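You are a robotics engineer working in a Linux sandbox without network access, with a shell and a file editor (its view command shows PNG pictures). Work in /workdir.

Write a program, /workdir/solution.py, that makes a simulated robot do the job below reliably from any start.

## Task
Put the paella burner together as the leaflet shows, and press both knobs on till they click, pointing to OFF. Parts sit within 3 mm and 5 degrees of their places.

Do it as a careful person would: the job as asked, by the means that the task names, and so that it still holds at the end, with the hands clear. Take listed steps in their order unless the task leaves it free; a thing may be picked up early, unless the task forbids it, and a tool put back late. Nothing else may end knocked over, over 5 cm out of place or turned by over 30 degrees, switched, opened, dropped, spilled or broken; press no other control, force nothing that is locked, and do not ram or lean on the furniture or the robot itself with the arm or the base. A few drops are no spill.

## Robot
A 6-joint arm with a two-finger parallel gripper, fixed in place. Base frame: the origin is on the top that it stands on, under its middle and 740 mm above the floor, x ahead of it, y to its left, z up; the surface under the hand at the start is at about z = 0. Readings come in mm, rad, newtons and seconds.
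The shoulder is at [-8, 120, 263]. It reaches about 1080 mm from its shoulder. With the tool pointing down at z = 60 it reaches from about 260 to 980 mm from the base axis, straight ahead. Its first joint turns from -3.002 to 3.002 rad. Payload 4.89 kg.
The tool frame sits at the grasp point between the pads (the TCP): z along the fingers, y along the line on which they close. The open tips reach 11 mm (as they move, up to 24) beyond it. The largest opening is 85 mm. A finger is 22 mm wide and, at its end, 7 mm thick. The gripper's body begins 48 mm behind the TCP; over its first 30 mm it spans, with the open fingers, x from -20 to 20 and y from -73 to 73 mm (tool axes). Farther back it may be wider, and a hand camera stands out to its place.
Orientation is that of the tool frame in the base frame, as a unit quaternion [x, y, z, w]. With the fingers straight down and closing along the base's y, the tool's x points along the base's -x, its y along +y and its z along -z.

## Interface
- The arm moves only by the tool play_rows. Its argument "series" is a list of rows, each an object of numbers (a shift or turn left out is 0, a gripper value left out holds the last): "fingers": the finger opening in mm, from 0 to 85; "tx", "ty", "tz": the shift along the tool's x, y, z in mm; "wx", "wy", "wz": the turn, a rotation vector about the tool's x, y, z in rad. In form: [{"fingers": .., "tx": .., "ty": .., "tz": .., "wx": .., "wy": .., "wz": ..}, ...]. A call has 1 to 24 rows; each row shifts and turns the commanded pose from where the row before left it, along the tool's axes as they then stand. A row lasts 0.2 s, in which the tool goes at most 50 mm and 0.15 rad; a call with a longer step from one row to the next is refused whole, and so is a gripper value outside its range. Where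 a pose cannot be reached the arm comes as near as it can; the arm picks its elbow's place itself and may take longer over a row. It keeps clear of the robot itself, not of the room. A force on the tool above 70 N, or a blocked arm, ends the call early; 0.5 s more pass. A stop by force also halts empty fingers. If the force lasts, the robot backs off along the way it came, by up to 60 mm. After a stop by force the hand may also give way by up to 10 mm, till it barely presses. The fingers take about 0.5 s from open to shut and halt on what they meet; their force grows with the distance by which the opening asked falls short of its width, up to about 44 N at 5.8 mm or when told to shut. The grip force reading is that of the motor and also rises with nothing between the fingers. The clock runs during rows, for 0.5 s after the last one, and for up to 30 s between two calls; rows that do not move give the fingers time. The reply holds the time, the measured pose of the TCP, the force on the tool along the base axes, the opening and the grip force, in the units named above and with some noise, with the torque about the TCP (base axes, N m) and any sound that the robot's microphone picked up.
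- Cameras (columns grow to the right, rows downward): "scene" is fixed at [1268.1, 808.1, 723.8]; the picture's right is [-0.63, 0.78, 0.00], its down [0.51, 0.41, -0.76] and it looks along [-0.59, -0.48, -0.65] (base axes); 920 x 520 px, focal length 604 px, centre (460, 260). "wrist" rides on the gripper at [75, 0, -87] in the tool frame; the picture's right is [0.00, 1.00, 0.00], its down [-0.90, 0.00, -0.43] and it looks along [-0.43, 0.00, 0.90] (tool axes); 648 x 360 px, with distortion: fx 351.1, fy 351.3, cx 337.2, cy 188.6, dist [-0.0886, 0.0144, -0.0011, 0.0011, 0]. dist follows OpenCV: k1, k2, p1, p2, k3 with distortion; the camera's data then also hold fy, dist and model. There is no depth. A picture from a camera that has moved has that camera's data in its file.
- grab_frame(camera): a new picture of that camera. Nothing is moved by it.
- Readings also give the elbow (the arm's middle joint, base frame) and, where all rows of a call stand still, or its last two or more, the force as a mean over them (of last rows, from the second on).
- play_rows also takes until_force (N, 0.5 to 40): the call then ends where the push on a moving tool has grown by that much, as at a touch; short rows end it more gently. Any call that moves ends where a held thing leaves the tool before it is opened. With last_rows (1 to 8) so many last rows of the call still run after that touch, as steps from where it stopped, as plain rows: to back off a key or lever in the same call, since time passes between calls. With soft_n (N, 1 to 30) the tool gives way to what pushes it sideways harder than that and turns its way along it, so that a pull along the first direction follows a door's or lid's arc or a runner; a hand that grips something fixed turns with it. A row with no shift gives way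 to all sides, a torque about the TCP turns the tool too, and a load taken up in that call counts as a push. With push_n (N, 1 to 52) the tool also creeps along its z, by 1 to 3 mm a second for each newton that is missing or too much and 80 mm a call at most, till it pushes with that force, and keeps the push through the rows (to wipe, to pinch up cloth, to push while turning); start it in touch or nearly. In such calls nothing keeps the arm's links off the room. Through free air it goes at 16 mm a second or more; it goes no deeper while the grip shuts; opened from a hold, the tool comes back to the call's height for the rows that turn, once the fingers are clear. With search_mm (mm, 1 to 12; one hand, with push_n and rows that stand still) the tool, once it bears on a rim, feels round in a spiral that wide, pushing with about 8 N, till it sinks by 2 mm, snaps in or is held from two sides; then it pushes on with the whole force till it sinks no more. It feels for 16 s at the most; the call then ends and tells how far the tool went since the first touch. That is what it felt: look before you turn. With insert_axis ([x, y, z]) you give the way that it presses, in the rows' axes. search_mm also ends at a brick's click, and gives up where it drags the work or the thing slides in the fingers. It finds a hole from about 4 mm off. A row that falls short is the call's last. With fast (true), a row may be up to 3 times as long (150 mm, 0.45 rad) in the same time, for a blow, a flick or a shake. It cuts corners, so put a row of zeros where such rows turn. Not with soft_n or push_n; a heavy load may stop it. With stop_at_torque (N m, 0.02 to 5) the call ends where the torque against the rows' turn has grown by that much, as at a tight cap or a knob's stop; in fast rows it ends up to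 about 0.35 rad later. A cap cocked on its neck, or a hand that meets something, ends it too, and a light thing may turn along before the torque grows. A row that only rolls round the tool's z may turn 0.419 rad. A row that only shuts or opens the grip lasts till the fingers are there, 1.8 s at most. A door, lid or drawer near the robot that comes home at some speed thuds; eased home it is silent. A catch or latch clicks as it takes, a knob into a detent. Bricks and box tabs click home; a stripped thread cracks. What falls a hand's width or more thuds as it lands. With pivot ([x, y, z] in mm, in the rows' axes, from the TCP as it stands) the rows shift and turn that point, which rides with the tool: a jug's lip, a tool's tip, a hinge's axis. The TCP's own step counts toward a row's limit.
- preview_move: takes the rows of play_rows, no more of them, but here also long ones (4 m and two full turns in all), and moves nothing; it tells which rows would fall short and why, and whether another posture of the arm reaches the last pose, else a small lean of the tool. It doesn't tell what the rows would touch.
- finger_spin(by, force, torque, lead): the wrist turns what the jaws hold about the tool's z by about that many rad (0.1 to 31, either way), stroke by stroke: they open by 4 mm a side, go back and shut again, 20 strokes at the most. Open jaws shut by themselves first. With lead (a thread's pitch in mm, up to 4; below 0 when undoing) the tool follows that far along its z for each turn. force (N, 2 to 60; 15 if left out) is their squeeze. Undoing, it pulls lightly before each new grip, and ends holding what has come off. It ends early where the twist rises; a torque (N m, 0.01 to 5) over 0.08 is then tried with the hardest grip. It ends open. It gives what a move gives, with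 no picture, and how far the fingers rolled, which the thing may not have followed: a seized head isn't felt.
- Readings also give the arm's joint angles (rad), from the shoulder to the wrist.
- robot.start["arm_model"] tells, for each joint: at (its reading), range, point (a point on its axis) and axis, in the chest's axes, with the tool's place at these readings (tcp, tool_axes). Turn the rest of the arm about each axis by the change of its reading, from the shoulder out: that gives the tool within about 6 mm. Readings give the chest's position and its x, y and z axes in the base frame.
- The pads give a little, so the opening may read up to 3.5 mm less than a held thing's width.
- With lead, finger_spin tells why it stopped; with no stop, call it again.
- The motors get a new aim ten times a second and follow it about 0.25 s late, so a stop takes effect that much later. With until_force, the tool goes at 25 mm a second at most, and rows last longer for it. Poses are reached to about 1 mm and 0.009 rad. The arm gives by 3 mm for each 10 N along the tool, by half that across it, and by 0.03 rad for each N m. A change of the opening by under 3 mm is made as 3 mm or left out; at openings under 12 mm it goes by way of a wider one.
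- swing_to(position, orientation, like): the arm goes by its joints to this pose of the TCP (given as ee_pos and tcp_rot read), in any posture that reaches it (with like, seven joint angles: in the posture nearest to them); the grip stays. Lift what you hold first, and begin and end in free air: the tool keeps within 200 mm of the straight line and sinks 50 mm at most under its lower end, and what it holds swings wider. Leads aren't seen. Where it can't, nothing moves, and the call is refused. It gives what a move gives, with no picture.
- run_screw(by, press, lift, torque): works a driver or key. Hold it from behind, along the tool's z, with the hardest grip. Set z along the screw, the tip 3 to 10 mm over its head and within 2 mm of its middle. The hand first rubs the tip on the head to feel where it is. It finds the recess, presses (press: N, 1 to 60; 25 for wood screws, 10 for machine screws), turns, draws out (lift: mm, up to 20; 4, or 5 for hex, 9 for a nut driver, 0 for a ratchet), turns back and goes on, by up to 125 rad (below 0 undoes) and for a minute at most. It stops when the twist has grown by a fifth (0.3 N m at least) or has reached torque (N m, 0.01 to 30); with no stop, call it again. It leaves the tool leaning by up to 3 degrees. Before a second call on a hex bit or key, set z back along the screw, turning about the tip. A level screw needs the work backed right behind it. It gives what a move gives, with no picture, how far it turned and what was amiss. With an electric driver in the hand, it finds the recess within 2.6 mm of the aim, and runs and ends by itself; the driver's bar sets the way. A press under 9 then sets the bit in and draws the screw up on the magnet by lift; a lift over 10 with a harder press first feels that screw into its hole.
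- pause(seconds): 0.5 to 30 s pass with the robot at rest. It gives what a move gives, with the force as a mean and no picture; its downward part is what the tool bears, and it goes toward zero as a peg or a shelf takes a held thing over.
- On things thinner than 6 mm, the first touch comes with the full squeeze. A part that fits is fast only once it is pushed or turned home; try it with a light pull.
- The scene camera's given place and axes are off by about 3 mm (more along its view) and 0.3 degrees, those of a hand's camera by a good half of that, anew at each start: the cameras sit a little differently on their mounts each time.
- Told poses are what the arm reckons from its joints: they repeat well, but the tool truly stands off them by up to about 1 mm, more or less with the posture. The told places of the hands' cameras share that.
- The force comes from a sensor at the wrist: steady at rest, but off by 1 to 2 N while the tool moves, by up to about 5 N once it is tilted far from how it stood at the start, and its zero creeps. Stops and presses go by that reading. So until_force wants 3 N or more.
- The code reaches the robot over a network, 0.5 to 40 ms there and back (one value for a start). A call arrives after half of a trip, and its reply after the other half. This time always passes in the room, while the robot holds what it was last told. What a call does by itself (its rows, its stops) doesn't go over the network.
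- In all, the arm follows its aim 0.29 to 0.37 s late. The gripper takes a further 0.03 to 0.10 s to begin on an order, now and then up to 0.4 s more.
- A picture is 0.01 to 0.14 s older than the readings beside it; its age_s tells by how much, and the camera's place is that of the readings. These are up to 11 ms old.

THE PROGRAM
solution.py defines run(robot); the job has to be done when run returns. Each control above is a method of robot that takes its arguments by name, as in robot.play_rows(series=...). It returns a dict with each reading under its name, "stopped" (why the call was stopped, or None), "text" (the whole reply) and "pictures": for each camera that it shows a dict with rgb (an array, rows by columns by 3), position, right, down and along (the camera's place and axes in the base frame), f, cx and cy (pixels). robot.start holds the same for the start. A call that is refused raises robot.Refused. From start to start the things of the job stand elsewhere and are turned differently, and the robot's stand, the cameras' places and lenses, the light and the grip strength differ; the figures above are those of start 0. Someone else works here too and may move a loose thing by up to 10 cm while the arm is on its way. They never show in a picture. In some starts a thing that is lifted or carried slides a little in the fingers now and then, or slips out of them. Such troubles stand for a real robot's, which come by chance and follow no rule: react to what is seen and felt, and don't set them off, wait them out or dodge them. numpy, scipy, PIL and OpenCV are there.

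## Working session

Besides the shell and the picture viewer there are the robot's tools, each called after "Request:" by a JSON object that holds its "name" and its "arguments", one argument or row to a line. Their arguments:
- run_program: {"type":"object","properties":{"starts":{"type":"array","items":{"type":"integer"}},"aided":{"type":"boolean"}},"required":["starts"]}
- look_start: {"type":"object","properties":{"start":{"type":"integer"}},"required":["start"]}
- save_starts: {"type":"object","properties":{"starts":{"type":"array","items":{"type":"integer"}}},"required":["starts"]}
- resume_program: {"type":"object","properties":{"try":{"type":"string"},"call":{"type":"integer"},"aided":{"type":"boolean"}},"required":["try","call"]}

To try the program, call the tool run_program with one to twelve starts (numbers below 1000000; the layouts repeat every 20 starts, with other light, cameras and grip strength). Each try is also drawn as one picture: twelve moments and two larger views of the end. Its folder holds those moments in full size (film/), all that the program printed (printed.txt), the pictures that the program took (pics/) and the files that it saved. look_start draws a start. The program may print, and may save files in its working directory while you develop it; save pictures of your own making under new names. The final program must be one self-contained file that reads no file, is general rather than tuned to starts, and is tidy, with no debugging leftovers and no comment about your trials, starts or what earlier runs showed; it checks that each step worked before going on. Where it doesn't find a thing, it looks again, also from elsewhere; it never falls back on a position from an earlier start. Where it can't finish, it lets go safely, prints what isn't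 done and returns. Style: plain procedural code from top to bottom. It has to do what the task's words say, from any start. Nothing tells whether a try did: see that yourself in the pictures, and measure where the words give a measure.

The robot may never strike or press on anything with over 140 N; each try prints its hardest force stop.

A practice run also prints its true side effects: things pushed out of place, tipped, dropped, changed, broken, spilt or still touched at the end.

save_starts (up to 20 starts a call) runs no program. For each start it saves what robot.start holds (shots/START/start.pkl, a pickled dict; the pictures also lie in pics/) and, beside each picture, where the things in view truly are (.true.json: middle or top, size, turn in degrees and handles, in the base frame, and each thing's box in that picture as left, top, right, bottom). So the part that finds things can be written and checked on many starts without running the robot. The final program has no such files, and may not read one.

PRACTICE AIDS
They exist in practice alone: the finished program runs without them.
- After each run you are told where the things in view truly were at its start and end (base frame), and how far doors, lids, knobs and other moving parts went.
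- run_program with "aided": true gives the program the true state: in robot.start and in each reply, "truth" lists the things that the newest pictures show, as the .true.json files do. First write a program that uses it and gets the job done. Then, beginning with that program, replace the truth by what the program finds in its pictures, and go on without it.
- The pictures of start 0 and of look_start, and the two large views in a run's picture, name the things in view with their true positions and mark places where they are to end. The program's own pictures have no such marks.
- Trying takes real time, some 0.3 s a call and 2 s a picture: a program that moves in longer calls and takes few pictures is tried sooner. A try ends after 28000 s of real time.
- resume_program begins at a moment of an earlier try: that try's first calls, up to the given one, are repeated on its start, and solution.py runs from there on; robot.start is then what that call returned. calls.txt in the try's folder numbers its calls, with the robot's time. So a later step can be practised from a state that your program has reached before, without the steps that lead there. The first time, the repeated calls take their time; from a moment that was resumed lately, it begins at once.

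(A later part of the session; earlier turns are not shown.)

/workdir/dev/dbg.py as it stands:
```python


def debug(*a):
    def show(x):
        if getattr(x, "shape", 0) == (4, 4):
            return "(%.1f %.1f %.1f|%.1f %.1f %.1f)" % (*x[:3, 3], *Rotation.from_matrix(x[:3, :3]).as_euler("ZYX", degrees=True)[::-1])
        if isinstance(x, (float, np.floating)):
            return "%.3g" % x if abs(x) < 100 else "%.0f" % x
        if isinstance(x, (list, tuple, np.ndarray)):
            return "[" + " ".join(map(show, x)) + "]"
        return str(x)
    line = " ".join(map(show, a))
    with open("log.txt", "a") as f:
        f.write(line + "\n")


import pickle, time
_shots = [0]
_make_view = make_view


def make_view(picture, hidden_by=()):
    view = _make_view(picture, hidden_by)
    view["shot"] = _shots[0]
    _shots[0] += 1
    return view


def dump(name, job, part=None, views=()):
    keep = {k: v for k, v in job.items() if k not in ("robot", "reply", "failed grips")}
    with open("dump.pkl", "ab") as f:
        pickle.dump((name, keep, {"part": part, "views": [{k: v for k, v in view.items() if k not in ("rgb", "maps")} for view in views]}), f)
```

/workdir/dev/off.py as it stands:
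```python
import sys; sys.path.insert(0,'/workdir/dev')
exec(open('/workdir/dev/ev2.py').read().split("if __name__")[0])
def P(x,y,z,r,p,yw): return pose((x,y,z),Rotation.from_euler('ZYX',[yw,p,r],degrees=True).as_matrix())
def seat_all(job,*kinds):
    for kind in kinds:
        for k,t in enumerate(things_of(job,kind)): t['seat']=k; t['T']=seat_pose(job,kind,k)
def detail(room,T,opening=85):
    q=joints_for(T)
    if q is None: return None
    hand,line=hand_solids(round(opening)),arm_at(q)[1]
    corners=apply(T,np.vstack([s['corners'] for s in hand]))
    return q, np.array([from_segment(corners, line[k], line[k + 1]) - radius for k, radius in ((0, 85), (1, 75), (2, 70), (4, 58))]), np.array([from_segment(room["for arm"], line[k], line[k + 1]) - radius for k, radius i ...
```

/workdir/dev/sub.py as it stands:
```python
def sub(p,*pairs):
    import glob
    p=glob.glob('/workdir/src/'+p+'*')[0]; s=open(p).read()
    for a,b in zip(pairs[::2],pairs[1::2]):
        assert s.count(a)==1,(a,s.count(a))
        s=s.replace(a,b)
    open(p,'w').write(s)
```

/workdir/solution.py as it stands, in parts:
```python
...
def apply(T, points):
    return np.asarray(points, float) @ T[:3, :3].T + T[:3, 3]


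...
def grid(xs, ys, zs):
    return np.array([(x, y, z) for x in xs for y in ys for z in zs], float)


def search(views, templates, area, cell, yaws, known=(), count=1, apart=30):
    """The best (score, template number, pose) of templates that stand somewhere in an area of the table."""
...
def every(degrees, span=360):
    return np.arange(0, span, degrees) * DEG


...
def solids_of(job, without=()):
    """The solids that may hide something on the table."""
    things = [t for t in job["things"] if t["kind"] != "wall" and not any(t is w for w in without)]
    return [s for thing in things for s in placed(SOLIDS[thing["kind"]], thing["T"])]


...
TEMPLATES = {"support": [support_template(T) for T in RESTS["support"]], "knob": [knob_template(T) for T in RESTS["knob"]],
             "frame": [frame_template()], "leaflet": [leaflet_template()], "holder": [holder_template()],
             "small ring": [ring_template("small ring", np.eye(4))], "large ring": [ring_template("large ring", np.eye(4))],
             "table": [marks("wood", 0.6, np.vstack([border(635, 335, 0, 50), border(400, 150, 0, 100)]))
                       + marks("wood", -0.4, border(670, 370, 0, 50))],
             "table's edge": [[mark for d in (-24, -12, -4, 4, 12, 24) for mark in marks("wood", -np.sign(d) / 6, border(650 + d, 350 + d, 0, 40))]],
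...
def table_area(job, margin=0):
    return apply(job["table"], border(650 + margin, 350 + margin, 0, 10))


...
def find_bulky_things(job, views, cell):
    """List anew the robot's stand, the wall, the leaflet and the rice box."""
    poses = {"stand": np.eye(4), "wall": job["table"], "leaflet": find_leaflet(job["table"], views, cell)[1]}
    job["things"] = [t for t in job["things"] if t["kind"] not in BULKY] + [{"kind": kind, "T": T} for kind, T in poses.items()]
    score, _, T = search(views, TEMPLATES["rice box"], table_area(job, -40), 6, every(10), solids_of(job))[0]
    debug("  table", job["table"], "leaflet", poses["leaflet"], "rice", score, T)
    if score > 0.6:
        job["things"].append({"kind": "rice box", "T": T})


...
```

Request:
{"name": "run_program", "arguments": {
  "starts": [127,60,63,65,66,70,71,74,77,78,79,62]
}}

```text
start 127: the program ran to its end; ended at 583 s after 376 calls; force stops 0; side effects: none; picture: runs/030_start127/film.png
truly, at the start (base frame, mm): burner frame middle [332.0, -448.0, 43.0], turned 99.0 degrees; small burner ring middle [207.0, -145.0, 20.0], turned 125.0 degrees; large burner ring middle [252.0, -806.0, 20.0], turned -180.0 degrees; pan support middle [350.0, 16.0, 7.0], turned 1.0 degrees; pan support middle [415.0, -124.0, 35.0], turned 90.0 degrees; pan support middle [370.0, -124.0, 35.0], turned 90.0 degrees; gas knob middle [460.0, -219.0, 12.0], turned 43.0 degrees; gas knob middle [526.0, -172.0, 12.0], turned 121.0 degrees; leaflet middle [9.0, -485.0, 133.0], turned 90.0 degrees
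truly, at the end (base frame, mm): burner frame middle [332.0, -448.0, 43.0], turned 99.0 degrees; small burner ring middle [345.0, -526.0, 76.0], turned 99.0 degrees; large burner ring middle [345.0, -527.0, 76.0], turned 99.0 degrees; pan support middle [328.0, -417.0, 89.0], turned 99.0 degrees; pan support middle [258.0, -596.0, 89.0], turned -141.0 degrees; pan support middle [448.0, -566.0, 89.0], turned -21.0 degrees; gas knob middle [343.0, -324.0, 80.0], turned 99.0 degrees; gas knob middle [284.0, -334.0, 80.0], turned 99.0 degrees; leaflet middle [9.0, -485.0, 133.0], turned 90.0 degrees
The burner is assembled.

start 60: the program ran to its end; ended at 682 s after 436 calls; force stops 0; side effects: none; picture: runs/030_start60/film.png
truly, at the start (base frame, mm): burner frame middle [618.0, 294.0, 43.0], turned -92.0 degrees; small burner ring middle [213.0, 118.0, 20.0], turned -165.0 degrees; large burner ring middle [946.0, 212.0, 20.0], turned -158.0 degrees; pan support middle [38.0, 359.0, 7.0], turned -13.0 degrees; pan support middle [411.0, 272.0, 6.0], turned -91.0 degrees; pan support middle [223.0, 320.0, 35.0], turned 180.0 degrees; gas knob middle [313.0, 238.0, 12.0], turned 13.0 degrees; gas knob middle [344.0, 394.0, 12.0], turned -118.0 degrees; leaflet middle [542.0, -71.0, 133.0], turned -175.0 degrees
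truly, at the end (base frame, mm): burner frame middle [618.0, 294.0, 43.0], turned -92.0 degrees; small burner ring middle [621.0, 374.0, 76.0], turned -92.0 degrees; large burner ring middle [621.0, 374.0, 76.0], turned -92.0 degrees; pan support middle [527.0, 433.0, 89.0], turned 148.0 degrees; pan support middle [617.0, 263.0, 89.0], turned -92.0 degrees; pan support middle [719.0, 425.0, 89.0], turned 28.0 degrees; gas knob middle [584.0, 175.0, 80.0], turned -92.0 degrees; gas knob middle [644.0, 173.0, 80.0], turned -92.0 degrees
The burner is assembled.

start 63: the program ran to its end; ended at 835 s after 505 calls; force stops 0; side effects: none; picture: runs/030_start63/film.png
truly, at the start (base frame, mm): burner frame middle [590.0, -155.0, 43.0], turned 3.0 degrees; small burner ring middle [881.0, -71.0, 20.0], turned 6.0 degrees; large burner ring middle [259.0, -190.0, 20.0], turned -95.0 degrees; pan support middle [826.0, -365.0, -13.0], turned -70.0 degrees; pan support middle [1051.0, -215.0, 6.0], turned -38.0 degrees; pan support middle [927.0, -203.0, 6.0], turned -15.0 degrees; gas knob middle [632.0, -354.0, 12.0], turned 139.0 degrees; gas knob middle [720.0, -346.0, 12.0], turned -59.0 degrees
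truly, at the end (base frame, mm): burner frame middle [591.0, -155.0, 43.0], turned 3.0 degrees; small burner ring middle [511.0, -160.0, 76.0], turned 3.0 degrees; large burner ring middle [512.0, -160.0, 76.0], turned 3.0 degrees; pan support middle [450.0, -67.0, 89.0], turned 123.0 degrees; pan support middle [461.0, -259.0, 89.0], turned -117.0 degrees; pan support middle [622.0, -153.0, 89.0], turned 3.0 degrees; gas knob middle [712.0, -178.0, 80.0], turned 3.0 degrees; gas knob middle [709.0, -118.0, 80.0], turned 4.0 degrees; leaflet middle [621.0, 150.0, 133.0], turned 9.0 degrees
The burner is assembled.

start 65: the program ran to its end; ended at 582 s after 375 calls; force stops 0; side effects: none; picture: runs/030_start65/film.png
truly, at the start (base frame, mm): burner frame middle [561.0, 235.0, 43.0], turned -15.0 degrees; small burner ring middle [244.0, 113.0, 20.0], turned -153.0 degrees; large burner ring middle [934.0, 63.0, 20.0], turned 101.0 degrees; pan support middle [223.0, 360.0, 35.0], turned -180.0 degrees; pan support middle [223.0, 315.0, 35.0], turned -180.0 degrees; pan support middle [147.0, 428.0, 6.0], turned 4.0 degrees; gas knob middle [303.0, 392.0, 12.0], turned 177.0 degrees; gas knob middle [109.0, 323.0, 12.0], turned 130.0 degrees; leaflet middle [475.0, -105.0, 133.0], turned 178.0 degrees
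truly, at the end (base frame, mm): burner frame middle [561.0, 235.0, 43.0], turned -15.0 degrees; small burner ring middle [484.0, 256.0, 76.0], turned -15.0 degrees; large burner ring middle [484.0, 255.0, 76.0], turned -15.0 degrees; pan support middle [406.0, 178.0, 89.0], turned -135.0 degrees; pan support middle [591.0, 226.0, 89.0], turned -15.0 degrees; pan support middle [457.0, 363.0, 89.0], turned 105.0 degrees; gas knob middle [669.0, 174.0, 80.0], turned -15.0 degrees; gas knob middle [685.0, 232.0, 80.0], turned -15.0 degrees
The burner is assembled.

start 66: the program ran to its end; ended at 673 s after 411 calls; force stops 0; side effects: none; picture: runs/030_start66/film.png
truly, at the start (base frame, mm): burner frame middle [328.0, -383.0, 42.0], turned 90.0 degrees; small burner ring middle [228.0, -99.0, 20.0], turned 122.0 degrees; large burner ring middle [306.0, -819.0, 20.0], turned 132.0 degrees; pan support middle [474.0, 60.0, 6.0], turned 79.0 degrees; pan support middle [406.0, 30.0, 6.0], turned 96.0 degrees; pan support middle [362.0, 6.0, 6.0], turned 137.0 degrees; gas knob middle [361.0, -166.0, 12.0], turned -137.0 degrees; gas knob middle [493.0, -152.0, 12.0], turned 113.0 degrees; leaflet middle [-2.0, -471.0, 133.0], turned 94.0 degrees
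truly, at the end (base frame, mm): burner frame middle [328.0, -383.0, 42.0], turned 90.0 degrees; small burner ring middle [328.0, -464.0, 76.0], turned 90.0 degrees; large burner ring middle [328.0, -463.0, 76.0], turned 90.0 degrees; pan support middle [329.0, -352.0, 89.0], turned 90.0 degrees; pan support middle [423.0, -519.0, 89.0], turned -30.0 degrees; pan support middle [231.0, -517.0, 89.0], turned -150.0 degrees; gas knob middle [299.0, -263.0, 80.0], turned 90.0 degrees; gas knob middle [359.0, -263.0, 80.0], turned 90.0 degrees
The burner is assembled.

start 70: the program ran to its end; ended at 638 s after 417 calls; force stops 0; side effects: none; picture: runs/030_start70/film.png
truly, at the start (base frame, mm): burner frame middle [515.0, 185.0, 43.0], turned 180.0 degrees; small burner ring middle [207.0, 74.0, 20.0], turned 178.0 degrees; large burner ring middle [900.0, 186.0, 20.0], turned 107.0 degrees; pan support middle [255.0, 362.0, 6.0], turned 144.0 degrees; pan support middle [102.0, 349.0, 6.0], turned 116.0 degrees; pan support middle [225.0, 236.0, 35.0], turned 178.0 degrees; gas knob middle [518.0, 365.0, 12.0], turned 113.0 degrees; gas knob middle [308.0, 274.0, 12.0], turned 13.0 degrees; support holder middle [218.0, 282.0, 27.0], turned 178.0 degrees
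truly, at the end (base frame, mm): burner frame middle [568.0, 209.0, 43.0], turned 175.0 degrees; small burner ring middle [648.0, 203.0, 76.0], turned 175.0 degrees; large burner ring middle [648.0, 203.0, 76.0], turned 175.0 degrees; pan support middle [537.0, 212.0, 89.0], turned 175.0 degrees; pan support middle [711.0, 294.0, 89.0], turned 55.0 degrees; pan support middle [695.0, 103.0, 89.0], turned -65.0 degrees; gas knob middle [446.0, 189.0, 80.0], turned 175.0 degrees; gas knob middle [451.0, 249.0, 80.0], turned 176.0 degrees
The burner is assembled.

start 71: the program ran to its end; ended at 771 s after 482 calls; force stops 0; side effects: none; picture: runs/030_start71/film.png
truly, at the start (base frame, mm): burner frame middle [538.0, 310.0, 43.0], turned 9.0 degrees; small burner ring middle [248.0, 185.0, 20.0], turned -152.0 degrees; large burner ring middle [912.0, 275.0, 20.0], turned -138.0 degrees; pan support middle [223.0, 410.0, 35.0], turned -180.0 degrees; pan support middle [191.0, 480.0, 6.0], turned 0.0 degrees; pan support middle [93.0, 194.0, 6.0], turned -130.0 degrees; gas knob middle [312.0, 392.0, 12.0], turned -134.0 degrees; gas knob middle [308.0, 453.0, 12.0], turned -55.0 degrees; support holder middle [215.0, 365.0, 27.0], turned -180.0 degrees
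truly, at the end (base frame, mm): burner frame middle [538.0, 310.0, 43.0], turned 9.0 degrees; small burner ring middle [459.0, 298.0, 76.0], turned 9.0 degrees; large burner ring middle [460.0, 297.0, 76.0], turned 9.0 degrees; pan support middle [390.0, 384.0, 89.0], turned 129.0 degrees; pan support middle [569.0, 314.0, 89.0], turned 9.0 degrees; pan support middle [418.0, 195.0, 89.0], turned -111.0 degrees; gas knob middle [653.0, 357.0, 80.0], turned 8.0 degrees; gas knob middle [662.0, 298.0, 80.0], turned 9.0 degrees
The burner is assembled.

start 74: the program ran to its end; ended at 581 s after 376 calls; force stops 0; side effects: none; picture: runs/030_start74/film.png
truly, at the start (base frame, mm): burner frame middle [519.0, 234.0, 43.0], turned 179.0 degrees; small burner ring middle [231.0, 138.0, 20.0], turned -158.0 degrees; large burner ring middle [865.0, 216.0, 20.0], turned -69.0 degrees; pan support middle [133.0, 390.0, 6.0], turned 175.0 degrees; pan support middle [280.0, 338.0, 35.0], turned 22.0 degrees; pan support middle [112.0, 286.0, 6.0], turned 96.0 degrees; gas knob middle [547.0, 390.0, 12.0], turned -140.0 degrees; gas knob middle [439.0, 414.0, 12.0], turned -175.0 degrees; leaflet middle [488.0, -99.0, 133.0], turned -180.0 degrees
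truly, at the end (base frame, mm): burner frame middle [519.0, 234.0, 43.0], turned 179.0 degrees; small burner ring middle [599.0, 232.0, 76.0], turned 179.0 degrees; large burner ring middle [599.0, 232.0, 76.0], turned 179.0 degrees; pan support middle [656.0, 327.0, 89.0], turned 59.0 degrees; pan support middle [652.0, 135.0, 89.0], turned -61.0 degrees; pan support middle [488.0, 235.0, 89.0], turned 179.0 degrees; gas knob middle [398.0, 206.0, 80.0], turned 179.0 degrees; gas knob middle [399.0, 266.0, 80.0], turned 179.0 degrees
The burner is assembled.

start 77: the program ran to its end; ended at 662 s after 424 calls; force stops 0; side effects: none; picture: runs/030_start77/film.png
truly, at the start (base frame, mm): burner frame middle [550.0, 209.0, 43.0], turned -174.0 degrees; small burner ring middle [216.0, 84.0, 20.0], turned -137.0 degrees; large burner ring middle [902.0, 212.0, 20.0], turned 21.0 degrees; pan support middle [96.0, 334.0, 6.0], turned -99.0 degrees; pan support middle [240.0, 309.0, 35.0], turned 179.0 degrees; pan support middle [254.0, 409.0, 6.0], turned 136.0 degrees; gas knob middle [335.0, 309.0, 12.0], turned 83.0 degrees; gas knob middle [562.0, 417.0, 12.0], turned -68.0 degrees; leaflet middle [558.0, -98.0, 133.0], turned -177.0 degrees
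truly, at the end (base frame, mm): burner frame middle [550.0, 209.0, 43.0], turned -174.0 degrees; small burner ring middle [629.0, 217.0, 76.0], turned -175.0 degrees; large burner ring middle [629.0, 216.0, 76.0], turned -174.0 degrees; pan support middle [519.0, 206.0, 89.0], turned -174.0 degrees; pan support middle [694.0, 127.0, 89.0], turned -54.0 degrees; pan support middle [675.0, 318.0, 89.0], turned 66.0 degrees; gas knob middle [433.0, 167.0, 80.0], turned -174.0 degrees; gas knob middle [427.0, 227.0, 80.0], turned -174.0 degrees; leaflet middle [558.0, -98.0, 133.0], turned -177.0 degrees
The burner is assembled.

start 78: the program ran to its end; ended at 677 s after 419 calls; force stops 0; side effects: none; picture: runs/030_start78/film.png
truly, at the start (base frame, mm): burner frame middle [518.0, 189.0, 43.0], turned 180.0 degrees; small burner ring middle [207.0, 118.0, 20.0], turned -160.0 degrees; large burner ring middle [896.0, 255.0, 20.0], turned -173.0 degrees; pan support middle [236.0, 392.0, 35.0], turned 180.0 degrees; pan support middle [236.0, 347.0, 35.0], turned 180.0 degrees; pan support middle [98.0, 288.0, 6.0], turned 66.0 degrees; gas knob middle [492.0, 404.0, 12.0], turned -43.0 degrees; gas knob middle [409.0, 411.0, 12.0], turned 17.0 degrees; leaflet middle [467.0, -91.0, 133.0], turned 179.0 degrees
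truly, at the end (base frame, mm): burner frame middle [518.0, 189.0, 43.0], turned 180.0 degrees; small burner ring middle [598.0, 189.0, 76.0], turned 180.0 degrees; large burner ring middle [598.0, 189.0, 76.0], turned 180.0 degrees; pan support middle [487.0, 190.0, 89.0], turned 180.0 degrees; pan support middle [653.0, 93.0, 89.0], turned -60.0 degrees; pan support middle [654.0, 284.0, 89.0], turned 60.0 degrees; gas knob middle [398.0, 160.0, 80.0], turned 180.0 degrees; gas knob middle [398.0, 220.0, 80.0], turned 180.0 degrees; leaflet middle [467.0, -91.0, 133.0], turned 179.0 degrees
The burner is assembled.

start 79: the program ran to its end; ended at 726 s after 444 calls; force stops 0; side effects: none; picture: runs/030_start79/film.png
truly, at the start (base frame, mm): burner frame middle [553.0, 224.0, 43.0], turned -178.0 degrees; small burner ring middle [210.0, 106.0, 20.0], turned -179.0 degrees; large burner ring middle [953.0, 153.0, 20.0], turned -114.0 degrees; pan support middle [387.0, 421.0, 6.0], turned 1.0 degrees; pan support middle [180.0, 401.0, 6.0], turned 138.0 degrees; pan support middle [223.0, 270.0, 35.0], turned 180.0 degrees; gas knob middle [323.0, 294.0, 12.0], turned -142.0 degrees; gas knob middle [306.0, 378.0, 12.0], turned 165.0 degrees; leaflet middle [564.0, -79.0, 133.0], turned -179.0 degrees
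truly, at the end (base frame, mm): burner frame middle [553.0, 224.0, 43.0], turned -178.0 degrees; small burner ring middle [632.0, 228.0, 76.0], turned -178.0 degrees; large burner ring middle [633.0, 227.0, 76.0], turned -178.0 degrees; pan support middle [522.0, 224.0, 89.0], turned -178.0 degrees; pan support middle [684.0, 325.0, 89.0], turned 62.0 degrees; pan support middle [691.0, 134.0, 89.0], turned -58.0 degrees; gas knob middle [434.0, 190.0, 80.0], turned -178.0 degrees; gas knob middle [431.0, 250.0, 80.0], turned -178.0 degrees; leaflet middle [564.0, -79.0, 133.0], turned -179.0 degrees
The burner is assembled.

start 62: the program ran to its end; ended at 763 s after 490 calls; force stops 0; side effects: none; picture: runs/030_start62/film.png
truly, at the start (base frame, mm): burner frame middle [527.0, 199.0, 43.0], turned 177.0 degrees; small burner ring middle [226.0, 142.0, 20.0], turned -160.0 degrees; large burner ring middle [909.0, 219.0, 20.0], turned 120.0 degrees; pan support middle [60.0, 337.0, 6.0], turned 137.0 degrees; pan support middle [269.0, 399.0, 7.0], turned 169.0 degrees; pan support middle [247.0, 269.0, 35.0], turned -178.0 degrees; gas knob middle [598.0, 392.0, 12.0], turned -58.0 degrees; gas knob middle [348.0, 389.0, 12.0], turned 132.0 degrees; leaflet middle [494.0, -105.0, 133.0], turned -169.0 degrees
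truly, at the end (base frame, mm): burner frame middle [527.0, 199.0, 43.0], turned 177.0 degrees; small burner ring middle [606.0, 194.0, 76.0], turned 176.0 degrees; large burner ring middle [606.0, 195.0, 76.0], turned 176.0 degrees; pan support middle [667.0, 287.0, 89.0], turned 57.0 degrees; pan support middle [496.0, 201.0, 89.0], turned 177.0 degrees; pan support middle [656.0, 95.0, 89.0], turned -63.0 degrees; gas knob middle [405.0, 176.0, 80.0], turned 177.0 degrees; gas knob middle [408.0, 236.0, 80.0], turned 177.0 degrees; leaflet middle [494.0, -105.0, 133.0], turned -169.0 degrees
The burner is assembled.
```

```bash
cd /workdir; python dev/sum.py 030; grep -n "find frame\|calibrate\|frame 0\.[0-5]\|^==" runs/030_start70/log.txt | cut -c1-120 | head -20; grep -h "^  table" runs/030_*/log.txt | awk 'NR%2==0' | cut -c1-170
```

```text
030_start127 END 583 [] 68.3 S83.5:noway s315:slip
030_start60 END 682 [] 81.6 S68.9:via L245:moved(0)
030_start62 END 763 [] 97.6 L159:moved(0.00232) s266:via s330:slip s386:slip s386:felt s458:LOST s484:slip k606:felt
030_start63 END 835 [] 128 L156:slip s230:via s230:moved(0.299) s262:via s331:slip s398:via s466:slip s466:felt s541:felt k665:slip k665:felt k745:felt
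030_start65 END 582 [] 69.9 s229:slip
030_start66 END 673 [] 106 S68:via s318:slip s387:slip s454:slip k517:slip
030_start70 END 638 [] 87.8 S61.7:via s303:slip
030_start71 END 770 [] 104 s237:via s302:slip s364:felt s433:slip k490:push k518:push k679:slip k679:felt
030_start74 END 581 [] 64.8 s242:slip s306:slip
030_start77 END 662 [] 98 S62.1:via s298:slip s360:slip k483:EMPTY
030_start78 END 677 [] 90.8 S83.2:via s394:slip k588:felt
030_start79 END 726 [] 101 S60.8:via s315:slip s381:slip s444:slip
2:  find frame 0.86 (595.3 185.4 0.3|-0.0 -0.0 179.8)
3:calibrate 6 0.907 (596.8 185.1 -0.5|-0.1 0.1 -179.9) (-0.0 0.3 2.6|-0.1 0.2 -0.2)
18:== small ring 61.7 (208.7 74.9 -0.9|0.1 -0.3 6.3)
30:== small ring 140 (282.2 36.6 -0.9|-0.1 -0.1 149.8)
41:    frame 0.0591 (-1.1 -0.8 -0.0|0.0 -0.0 0.5)
42:  find frame 0.934 (649.8 203.8 -0.5|-0.0 0.0 175.5)
51:== small ring 221 (649.9 202.4 58.8|-0.1 0.1 175.5)
56:== large ring 231 (902.0 185.7 -0.9|-0.2 0.2 -2.5)
72:== large ring 293 (649.8 202.1 59.5|0.1 0.0 175.5)
77:== support 303 (222.4 380.6 8.9|-90.9 2.8 -35.6)
93:== support 356 (500.0 214.4 94.3|0.2 -0.0 -4.4)
98:== support 366 (82.1 382.7 8.6|-89.9 4.3 -63.5)
113:== support 418 (733.6 326.1 92.8|-0.0 0.0 -124.7)
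118:== support 427 (188.6 238.4 31.3|0.3 0.3 -1.9)
133:== support 481 (713.0 66.8 84.4|0.1 -0.1 115.3)
138:== knob 490 (519.8 366.0 1.3|-0.9 0.9 110.4)
157:== knob 548 (447.7 189.0 67.7|-0.1 0.0 175.3)
162:== knob 557 (310.2 274.9 -0.3|0.7 0.1 15.5)
182:== knob 616 (452.3 248.7 67.2|0.1 0.1 175.5)
187:  find frame 0.667 (649.9 203.0 -0.6|-0.0 0.0 175.5)
  table (186.0 -446.0 0.0|0.0 0.0 90.0) leaflet (103.0 -485.0 0.0|0.0 0.0 90.0) rice 0.858 (-58.0 -972.0 0.0|0.0 0.0 110.0)
  table (546.0 134.0 0.0|0.0 0.0 179.5) leaflet (534.7 23.1 0.0|0.0 0.0 -174.5) rice 0.911 (1073.3 -109.3 0.0|0.0 0.0 -160.0)
  table (546.0 82.0 0.0|0.0 0.0 179.5) leaflet (477.7 -13.9 0.0|0.0 0.0 -169.5) rice 0.878 (1067.3 -155.3 0.0|0.0 0.0 -170.0)
  table (546.0 -34.0 0.0|0.0 0.0 0.5) leaflet (633.7 56.1 0.0|0.0 0.0 9.5) rice 0.53 (59.3 220.7 0.0|0.0 0.0 -10.0)
  table (550.0 86.0 0.0|0.0 0.0 179.5) leaflet (478.7 -9.9 0.0|0.0 0.0 178.5) rice 0.814 (1065.3 -163.3 0.0|0.0 0.0 -170.0)
  table (186.0 -398.0 0.0|0.0 0.0 89.5) leaflet (90.1 -466.3 0.0|0.0 0.0 93.5) rice 0.869 (-63.3 -914.7 0.0|0.0 0.0 100.0)
  table (550.0 34.0 0.0|0.0 0.0 179.5) leaflet (481.7 -61.9 0.0|0.0 0.0 -170.5) rice 0.879 (1077.3 -203.3 0.0|0.0 0.0 -160.0)
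  table (550.0 138.0 0.0|0.0 0.0 179.5) leaflet (463.7 63.1 0.0|0.0 0.0 178.5) rice 0.849 (1065.3 -105.3 0.0|0.0 0.0 -170.0)
  table (546.0 86.0 0.0|0.0 0.0 180.0) leaflet (489.0 -6.0 0.0|0.0 0.0 -179.0) rice 0.887 (1076.0 -158.0 0.0|0.0 0.0 -160.0)
  table (546.0 82.0 0.0|0.0 0.0 179.5) leaflet (552.7 -1.9 0.0|0.0 0.0 -176.5) rice 0.87 (1061.3 -161.3 0.0|0.0 0.0 -170.0)
  table (550.0 86.0 0.0|0.0 0.0 179.5) leaflet (469.7 2.1 0.0|0.0 0.0 178.5) rice 0.863 (1077.3 -157.3 0.0|0.0 0.0 -160.0)
  table (550.0 82.0 0.0|0.0 0.0 179.5) leaflet (565.7 13.1 0.0|0.0 0.0 -178.5) rice 0.843 (1071.3 -161.3 0.0|0.0 0.0 -160.0)
```

```bash
cd /workdir && grep -A42 "^== knob 490" runs/030_start71/log.txt | cut -c1-170; echo ....; grep -A18 "^== knob 483" runs/030_start77/log.txt | cut -c1-170
```

```text
== knob 490 (312.9 395.5 -0.1|-2.5 -0.3 -141.8)
    settled 0.801 0.76 (0.4 -0.2 1.0|-0.2 -0.7 0.2)
  locate knob 1 0.801 (313.0 394.5 -1.5|0.2 0.7 -134.3)
    settled 0.764 0.743 (0.5 -0.3 0.2|-0.3 -1.2 -0.7)
  locate knob 2 0.743 (312.2 394.3 -0.7|0.0 0.0 -134.0)
  state None []
  push [(289.0 427.4 28.1|155.0 0.0 -0.0) (317.3 399.1 28.1|155.0 0.0 -0.0)]
== knob 518 (340.5 366.0 -0.7|0.0 0.0 -134.0)
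    settled 0.721 0.706 (-1.3 0.8 3.6|2.7 1.0 5.6)
  locate knob 1 0.706 (325.1 376.8 -0.5|-0.0 0.0 -152.1)
    settled 0.818 0.815 (-0.1 0.1 -0.1|0.2 0.1 -0.0)
  locate knob 2 0.815 (325.2 376.6 -0.4|-0.0 -0.0 -152.7)
  state None []
  push [(315.3 343.8 28.5|-180.0 25.0 -180.0) (315.3 383.8 28.5|-180.0 25.0 -180.0)]
== knob 547 (309.6 455.8 1.2|1.1 -0.0 -56.6)
    settled 0.788 0.807 (-0.1 -0.1 0.2|-0.5 0.1 -1.1)
  locate knob 1 0.807 (308.4 455.0 -0.5|0.0 -0.0 -56.0)
    settled 0.837 0.857 (0.1 -0.1 -0.1|-0.3 -0.4 -0.4)
  locate knob 2 0.857 (308.1 455.0 -0.4|0.0 0.0 -55.2)
  state None []
  move [0 2.79 0 12.4 20.4 28.4 0 (308.1 455.0 32.2|180.0 -0.0 124.8) (661.2 300.5 67.8|0.1 -0.1 8.7)]
  before grip 0.864 (0.1 -0.0 0.1|0.0 0.0 -0.0)
  gripped (0.1 0.1 -0.4|-0.3 0.0 0.0) 13.2 37.6
    in hand 0.806 0 (-0.6 0.6 -0.0|-0.0 0.1 -0.0) 13.2
    frame 0.84 (0.7 -0.0 0.0|-0.0 0.0 -0.0)
    in hand 0.891 0 (-1.1 0.5 -0.0|-0.0 0.0 -0.0) 13.2
    frame 0.852 (-0.1 0.2 0.0|0.0 -0.0 -0.1)
    in hand 0.816 0 (-0.6 0.0 -0.0|-0.0 0.3 0.0) 13.2
  lowered (0.5 -0.1 0.8|-0.1 -0.1 0.2) [0.844] [0.64 -0.07 2.71]
    press 2 4.54 [0.778 0.0879 1.24]
    press 3.3 6.2 [0.778 -0.0121 1.24]
    press 4.6 10.4 [0.878 -0.112 1.14]
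    press 5.9 12.5 [0.778 0.0879 1.04]
      ~ 602 snap None [-1.3 -1 16.7]
    press 7.2 13.9 [0.678 -0.212 0.144]
== knob 610 (662.5 300.0 67.3|-0.2 -0.3 8.7)
  locate knob 1 0.891 (661.9 300.6 67.5|-0.1 -0.1 8.8)
  locate knob 2 0.877 (661.6 300.6 68.0|0.0 -0.0 8.7)
    frame 0.896 (-0.2 -0.0 -0.0|0.0 0.0 0.1)
  state 0 [(-0.1 -0.1 0.2|-0.1 0.0 0.0)]
== knob 619 (325.2 416.6 -0.4|-0.0 -0.0 -152.7)
    settled 0.868 0.852 (0.1 -0.2 0.5|-0.4 -0.2 0.0)
  locate knob 1 0.852 (330.7 403.6 -0.5|0.0 0.0 179.5)
....
== knob 483 (333.7 309.4 0.6|0.2 0.5 82.2)
    settled 0.814 0.803 (-0.3 -0.1 0.8|-0.2 0.5 -0.3)
  locate knob 1 0.803 (334.6 310.1 -0.5|0.0 -0.0 82.5)
    settled 0.842 0.837 (-0.1 0.0 0.2|-0.3 0.2 -0.4)
  locate knob 2 0.837 (334.5 310.2 -0.7|0.0 -0.0 82.5)
  state None []
  move [0 1.58 0 12.4 28.4 28.4 0 (334.5 310.2 31.9|-180.0 -0.0 82.5) (426.9 228.2 67.6|-0.0 -0.0 -174.4)]
  before grip 0.85 (-0.1 -0.0 0.1|0.0 -0.0 0.0)
  gripped (-0.3 -0.2 -0.5|-0.1 0.1 0.0) 0 31.6
== knob 515 (334.5 310.2 -0.7|0.0 -0.0 82.5)
    settled 0.914 0.933 (-0.6 0.4 -1.3|-0.4 0.3 0.3)
  locate knob 1 0.933 (306.9 241.2 -0.5|0.0 -0.0 113.2)
    settled 0.908 0.916 (-0.1 -0.1 -0.1|-0.1 0.2 -0.1)
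  locate knob 2 0.916 (307.0 241.5 -0.3|0.0 -0.0 112.7)
  state None []
  move [1 3.22 0.785 12.4 28.4 28.4 0 (309.3 235.8 34.3|-180.0 -15.0 112.7) (432.7 168.5 67.6|-0.0 -0.0 -174.4)]
  before grip 0.731 (-0.1 -0.1 0.0|0.0 -0.0 -0.0)
  gripped (0.7 0.4 -0.2|0.2 0.1 -0.0) 12.8 39.1
    in hand 0.671 0 (-0.3 0.4 -0.0|0.0 0.1 0.0) 12.8
```

```bash
cd /workdir && python - <<'E'
import glob
for r in sorted(glob.glob('runs/019_*')+glob.glob('runs/02*')+glob.glob('runs/03*')):
    try: L=open(r+'/log.txt').read().splitlines()
    except: continue
    for i,l in enumerate(L):
        if 'left the tool' in l:
            mv=[x for x in L[:i] if x.startswith('  move')][-1]; st=[x for x in L[:i] if x.startswith('==')][-1]; nx=[x for x in L[i:] if x.startswith('==')][:1]
            gr=[x for x in L[:i] if x.startswith('  gripped')][-1]
            print(r[5:],' '.join(mv.split()[1:5]),'F',gr.split()[-1],'|',st[3:].split('|')[0],'->',nx and nx[0].split('(')[1].split('|')[0], L[-1][:30])
E
```

```text
019_start12 [None 17.5 3.4 15.8 F 39.5 | support 507 (253.0 154.9 7.0 -> 253.8 154.0 6.8 END 759 [] 65.8
019_start6 [0 2.15 0 18 F 33.5 | large ring 258 (305.8 -820.4 -1.7 -> 324.6 -462.9 75.6 END 1923 [1 support(s) 2 knob(
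019_start6 [None 13.9 2 16 F 34.3 | support 504 (396.8 67.1 6.5 -> 393.3 74.1 106.1 END 1923 [1 support(s) 2 knob(
020_start10 [0 2.35 0 18 F 36.7 | large ring 202 (899.6 187.8 -0.9 -> 900.5 187.5 73.4 END 852 [] 75.4
020_start16 [None 15.2 5 18 F 34 | small ring 111 (199.1 -121.1 -0.0 -> 229.4 -121.0 39.3 END 786 [] 99.6
020_start16 [2 1.26 0 16 F 34 | support 548 (364.1 -13.1 30.5 -> 363.8 -13.1 61.0 END 786 [] 99.6
023_start28 [2 2.01 0 16 F 25.9 | support 328 (224.1 444.3 23.1 -> 284.5 441.2 99.0 END 1364 [1 support(s) 2 knob(
023_start32 [0 8.51 2 16 F 22.5 | support 345 (281.1 139.0 6.5 -> 167.0 294.4 29.0 END 733 [1 support(s) 2 knob(s
023_start32 [0 8.37 2 16 F 23 | support 450 (285.6 138.7 131.9 -> 356.7 155.6 140.9 END 733 [1 support(s) 2 knob(s
023_start35 [None 26.1 3.4 15.8 F 27.8 | support 359 (208.5 -627.7 86.4 -> 429.0 20.5 6.9 END 884 [] 102
023_start35 [None 24.2 2 15.8 F 28 | support 559 (284.3 -682.7 62.3 -> 226.6 -721.5 106.2 END 884 [] 102
024_start46 [None 28.3 5 15.8 F 42.8 | support 479 (331.7 26.9 7.0 -> 383.9 134.7 106.9 END 801 [] 127
024_start56 [None 21 5.25 20 F 34.8 | small ring 80.8 (199.8 -119.9 -0.0 -> 240.5 -271.7 95.4 END 816 [] 136
024_start56 [0 3.87 0.977 18 F 34.6 | large ring 360 (314.1 -783.9 -1.0 -> 314.1 -783.0 78.0 END 816 [] 136
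030_start62 [0 3.9 2.26 16 F 42.3 | support 458 (235.2 406.1 21.5 -> 234.5 406.5 50.7 END 763 [] 97.6
```

```bash
cd /workdir && export OMP_NUM_THREADS=1 OPENBLAS_NUM_THREADS=1 && python - <<'E'
exec(open('dev/sub.py').read())
sub('p4','''    score, _, T = search(views, TEMPLATES["rice box"], table_area(job, -40), 6, every(10), solids_of(job))[0]
''','''    by_the_wall = apply(job["table"], grid((-610, 610), (120, 310), [0]))
    score, _, T = search(views, TEMPLATES["rice box"], by_the_wall, 6, every(10), solids_of(job))[0]
''','''    if score > 0.6:
        job["things"].append({"kind": "rice box"''','''    if score > 0.45:
        job["things"].append({"kind": "rice box"''')
E
python dev/lf4.py | tr -d '\n' | cut -c1-1500; cat > final.py <<'E'
import glob,re
text="\n\n".join(open(f).read().rstrip("\n")+"\n" for f in sorted(glob.glob("/workdir/src/p[0-9]*.py")))
text="".join(l for l in text.splitlines(True) if "debug" not in l)
open("/workdir/solution.py","w").write(text); compile(text,"solution.py","exec")
E
python final.py; wc solution.py; python -m pyflakes solution.py 2>&1 | head; awk 'length>140' solution.py | wc -l; awk 'length>120' solution.py | wc -l; grep -n "dump\|time\b\|pickle\|open(" solution.py
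```

```text
2 rice none; 17 rice none;  60 start clearance -16.233489564206778 [-0.62 -0.22  1.96  1.74  1.57 -0.62] [-0.61 -0.22  1.96  1.74  1.57 -0.62] 66 start clearance -14.902445697880701 [-1.91  0.14  1.59  1.72  1.57 -1.91] [-1.91  0.14  1.58  1.72  1.57 -1.91]68 rice none;  70 table 38 0 [[[ -1.  -0.   0. 556.]  [  0.  -1.   0.  64.]  [  0.   0.   1.   0.]  [  0.   0.   0.   1.]]];  74 start clearance 7.190925594421884 [-0.66 -0.09  2.1   2.01  1.57 -0.66] [-0.66 -0.09  2.1   2.01  1.57 -0.66] 75 rice 42 20 [[[   0.   -1.    0.  184.]  [   1.    0.    0. -452.]  [   0.    0.    1.    0.]  [   0.    0.    0.    1.]]];  76 table 27 0 [[[   0.   -1.    0.  208.]  [   1.    0.    0. -392.]  [   0.    0.    1.    0.]  [   0.    0.    0.    1.]]]; 79 rice none;  80 table 27 0 [[[ -1.  -0.   0. 568.]  [  0.  -1.   0. 124.]  [  0.   0.   1.   0.]  [  0.   0.   0.   1.]]];  80 start clearance 7.680919935457382 [-0.86 -0.42  2.27  1.86  1.57 -0.86] [-0.85 -0.41  2.27  1.85  1.57 -0.86] 86 leaflet 48 2 [[[   0.   -1.    0.  184.]  [   1.    0.    0. -392.]  [   0.    0.    1.    0.]  [   0.    0.    0.    1.]]]; 88 rice none; 92 rice none;  103 start clearance 6.300850000000011 [0.04 0.2  1.75 1.95 1.57 0.04] [0.04 0.2  1.75 1.96 1.57 0.04] 108 start clearance 4.970711415888005 [-0.33  0.2   1.72  1.93  1.57 -0.33] [-0.33  0.2   1.72  1.93  1.57 -0.33] 110 table 27 0 [[[ -1.  -0.   0. 568.]  [  0.  -1.   0.  40.]  [  0.   0.   1.   0.]  [  0.   0.   0.   1.]]]; 116 rice none; 118 rice none
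 1628 11429 83203 solution.py
python3.13: No module named pyflakes
7
73
1312:            # What is left to do from each stop, and with each grip, allowing for one more change of grip each time.Traceback (most recent call last):
  File "/workdir/dev/lf4.py", line 27, in <module>
    print(len(res),'lowest leaflet scores',sorted((round(r[2][0],2),r[0]) for r in res)[:8])
                                           ~~~~~~^^^^^^^^^^^^^^^^^^^^^^^^^^^^^^^^^^^^^^
  File "/workdir/dev/lf4.py", line 27, in <genexpr>
    print(len(res),'lowest leaflet scores',sorted((round(r[2][0],2),r[0]) for r in res)[:8])
                                                   ~~~~~^^^^^^^^^^^
TypeError: type numpy.ndarray doesn't define __round__ method
```

```bash
cd /workdir && awk 'length>128 {print FILENAME":"FNR": "$0}' src/p*.py | grep -v debug; python - <<'E'
import ast,re
src=open('solution.py').read(); tree=ast.parse(src)
names=[n.name for n in tree.body if isinstance(n,ast.FunctionDef)]+[t.id for n in tree.body if isinstance(n,ast.Assign) for x in n.targets for t in ast.walk(x) if isinstance(t,ast.Name)]
print('unused',[n for n in names if len(re.findall(r'\b'+n+r'\b',src))<2])
for f in tree.body:
    if isinstance(f,ast.FunctionDef):
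        st={n.id for n in ast.walk(f) if isinstance(n,ast.Name) and isinstance(n.ctx,ast.Store)}|{a.arg for a in f.args.args}
        ld={n.id for n in ast.walk(f) if isinstance(n,ast.Name) and isinstance(n.ctx,ast.Load)}
        if st-ld-{'_'}: print(f.name,st-ld-{'_'})
        sh=st&set(names)
        if sh: print('  shadows',f.name,sh)
E
```

```text
src/p1_models.py:152:     return [solid("black", rod((0, 0, 0), (0, 0, 6), 15.85, 32)), solid("black", bevelled(-15.2, 15.2, -6.3, 6.3, 3, 24.2, 1.1)),
src/p2_vision.py:117:     floor = np.stack(np.meshgrid(low[0] + cell * np.arange(-reach, nx + reach), low[1] + cell * np.arange(-reach, ny + reach), 0.0), -1)[:, :, 0]
src/p2_vision.py:237:             columns = [side * v @ A[:3, :3] for side, A in ((1, axes), (-1, view["T"])) for v in (g, np.cross(points - A[:3, 3], g))]
src/p3_motion.py:16:     fine, bulky = (np.vstack([apply(t["T"], SKIN[t["kind"]]) for t in things if (t["kind"] in BULKY) == big]) for big in (False, True))
src/p3_motion.py:54:         gaps += [from_segment(room["for arm"], line[k], line[k + 1]) - radius for k, radius in ((2, 66), (3, 82), (4, 62), (5, 68), (6, 64))]
src/p3_motion.py:234:                     options.append((3 * abs(stretch - 1) + abs(lean) / 20 + 6 * alike + 1.5 * off + 0.2 * norm(q - job["joints"]), T, q))
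src/p3_motion.py:237:         if len(barred) < 6 and all(norm(q[:3] - b[:3]) > 0.2 for b in barred) and clearance(room, T, job["opening"], load_of(job)) > 18:
src/p4_finding.py:12:     face = np.vstack([grid(range(-200, 201, 40), [3], [6]), [(x, 0.537 * z, z) for x in (-202, 202) for z in (30, 60, 120, 180, 240)]])
src/p4_finding.py:18:     edges = np.vstack([grid([-50], range(-60, 61, 10), [30]), grid(range(-40, 41, 10), (-68, 68), [30]), grid((42, 50), range(-60, 61, 20), [54])])
src/p4_finding.py:66:              "table's edge": [[mark for d in (-24, -12, -4, 4, 12, 24) for mark in marks("wood", -np.sign(d) / 6, border(650 + d, 350 + d, 0, 40))]],
src/p4_finding.py:67:              "rice box": [marks("white", 0.3, grid((-35, 0, 35), (-15, 15), (72, 150))) + marks("wood", 0.15, grid((-40, 0, 40), [-50], [0]))
src/p4_finding.py:68:                           + marks("red", 0.25, grid(range(-40, 41, 20), [-32], [12])) + marks("wood", 0.1, grid((-75, 75), [-30], [0]))
src/p4_finding.py:184:     for quality, T in best_fits(job, part, guesses + [T @ RESTS[kind][n] for score, n, T in found[:7 * count] if score > 0.45], views):
src/p4_finding.py:195:         template, turns = support_template, [turn(Y * pitch * DEG) @ turn(X * roll) for pitch in range(-60, 61, 20) for roll in every(45)]
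src/p4_finding.py:197:         template, turns = knob_template, [turn(Y * tilt * DEG) @ turn(Z * spin) for tilt in range(0, 181, 30) for spin in every(45)]
src/p4_finding.py:245:     return bool(views and find_frame(job, views, around(frame["T"][:3, 3], 150))) or find_frame(job, sweep(job), table_area(job))
src/p4_finding.py:280:     job["frame"] = {"kind": "frame", "T": search(views, TEMPLATES["frame"], table_area(job), 5, every(3), SOLIDS["stand"])[0][2]}
src/p4_finding.py:301:     for k, (x, distance, slant) in enumerate(((170, 200, 15), (20, 260, 40), (170, 210, 38), (20, 260, 15), (100, 300, 5), (100, 230, 30))):
src/p4_finding.py:302:         views += look_at(job, apply(frame["T"], (x, 0, 50)), distance, slant * DEG, bearings=[heading(frame["T"][:3, 3]) + (k - 2.5) * 60 * DEG])
src/p4_finding.py:334:         job["things"] += [{"kind": kind, "T": T, "setbacks": 0, "presses": 0} for quality, T in found[:len(seats)] if quality > 0.3]
src/p5_planning.py:19:             grips += grips_at(RADIUS[name] * out + 30 * Z - 13 * lean @ Z, lean @ out, -lean @ Z, 20, 4 + abs(along + across) / 20, False)
src/p5_planning.py:51:             grips += grips_at(offset * across + depth * pointing, X, pointing, 16, 2 + 2 * abs(lean - 40 * DEG), lean > 25 * DEG, -3 * Z)
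src/p5_planning.py:63:     return all((local @ s["planes"][:, :3].T + s["planes"][:, 3]).max(1).min() > 0.8 for s in hand_solids(round(grip["width"]) + 8))
src/p5_planning.py:66: GRIPS = {"small ring": ring_grips("small ring"), "large ring": ring_grips("large ring"), "support": support_grips(), "knob": knob_grips()}
src/p5_planning.py:114:             poses = [flat_pose(0, 0, TABLE_TOP, yaw) @ rest for rest in RESTS[kind][:3 if kind == "support" else None] for yaw in every(30)]
src/p5_planning.py:161:         move = first_feasible(part, room, [dict(take, seat=None, target=T, leaving=ways[n][k], cost=take["cost"] + table[n, k] + onward[n])
src/p5_planning.py:178:     within_reach = np.array([any(access(room, kind, pose(shift) @ part["T"], grip) for grip in GRIPS[kind]) for shift in shifts])
src/p5_planning.py:190:                     and all(clearance(room, P, 0) > 2 for P in straight(start, end, 10) + straight(end, end @ pose(-Z * STAND_OFF)))
src/p6_steps.py:24:     pads = tool @ pose(Z * (fingertip(job["opening"]) - (20 if kind in RADIUS else 10)), turn(Y * np.arctan2(-tool[2, 0], -tool[2, 2])))
src/p6_steps.py:184:     poses = [pose(top, turn(Z * yaw) @ turn(Y * (np.pi + lean * DEG))) @ pose(-Z * fingertip(0)) for lean in (0, 20) for yaw in every(30)]
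src/p6_steps.py:185:     T = max(poses, key=lambda P: min(clearance(room, raised(P, up), 0) for up in (-offsets.max(), 30)) - 20 * P[2, 2] - gap(P, job["tool"])[1])
unused []
  shadows first_hit {'leave'}
  shadows colour_maps {'around'}
  shadows outline {'run'}
  shadows fit {'calibrate'}
  shadows tumbled {'rest'}
  shadows settled {'rest'}
  shadows stopovers {'rest'}
  shadows plan_move {'take'}
```

```bash
cd /workdir && ls && wc -l src/*.py solution.py && cat dev/sub.py final.py mk.sh
```

```text
__pycache__
dev
final.py
mk.sh
pics
runs
shots
solution.py
src
src_018
src_020
src_023
start0
   257 src/p1_models.py
   254 src/p2_vision.py
   250 src/p3_motion.py
   406 src/p4_finding.py
   193 src/p5_planning.py
   295 src/p6_steps.py
  1628 solution.py
  3283 total
def sub(p,*pairs):
    import glob
    p=glob.glob('/workdir/src/'+p+'*')[0]; s=open(p).read()
    for a,b in zip(pairs[::2],pairs[1::2]):
        assert s.count(a)==1,(a,s.count(a))
        s=s.replace(a,b)
    open(p,'w').write(s)
import glob,re
text="\n\n".join(open(f).read().rstrip("\n")+"\n" for f in sorted(glob.glob("/workdir/src/p[0-9]*.py")))
text="".join(l for l in text.splitlines(True) if "debug" not in l)
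open("/workdir/solution.py","w").write(text); compile(text,"solution.py","exec")
#!/bin/sh
cd /workdir; (for f in src/p[0-9]*.py; do cat $f; printf '\n\n'; done; cat dev/dbg.py $1) > solution.py; python -m py_compile solution.py
```

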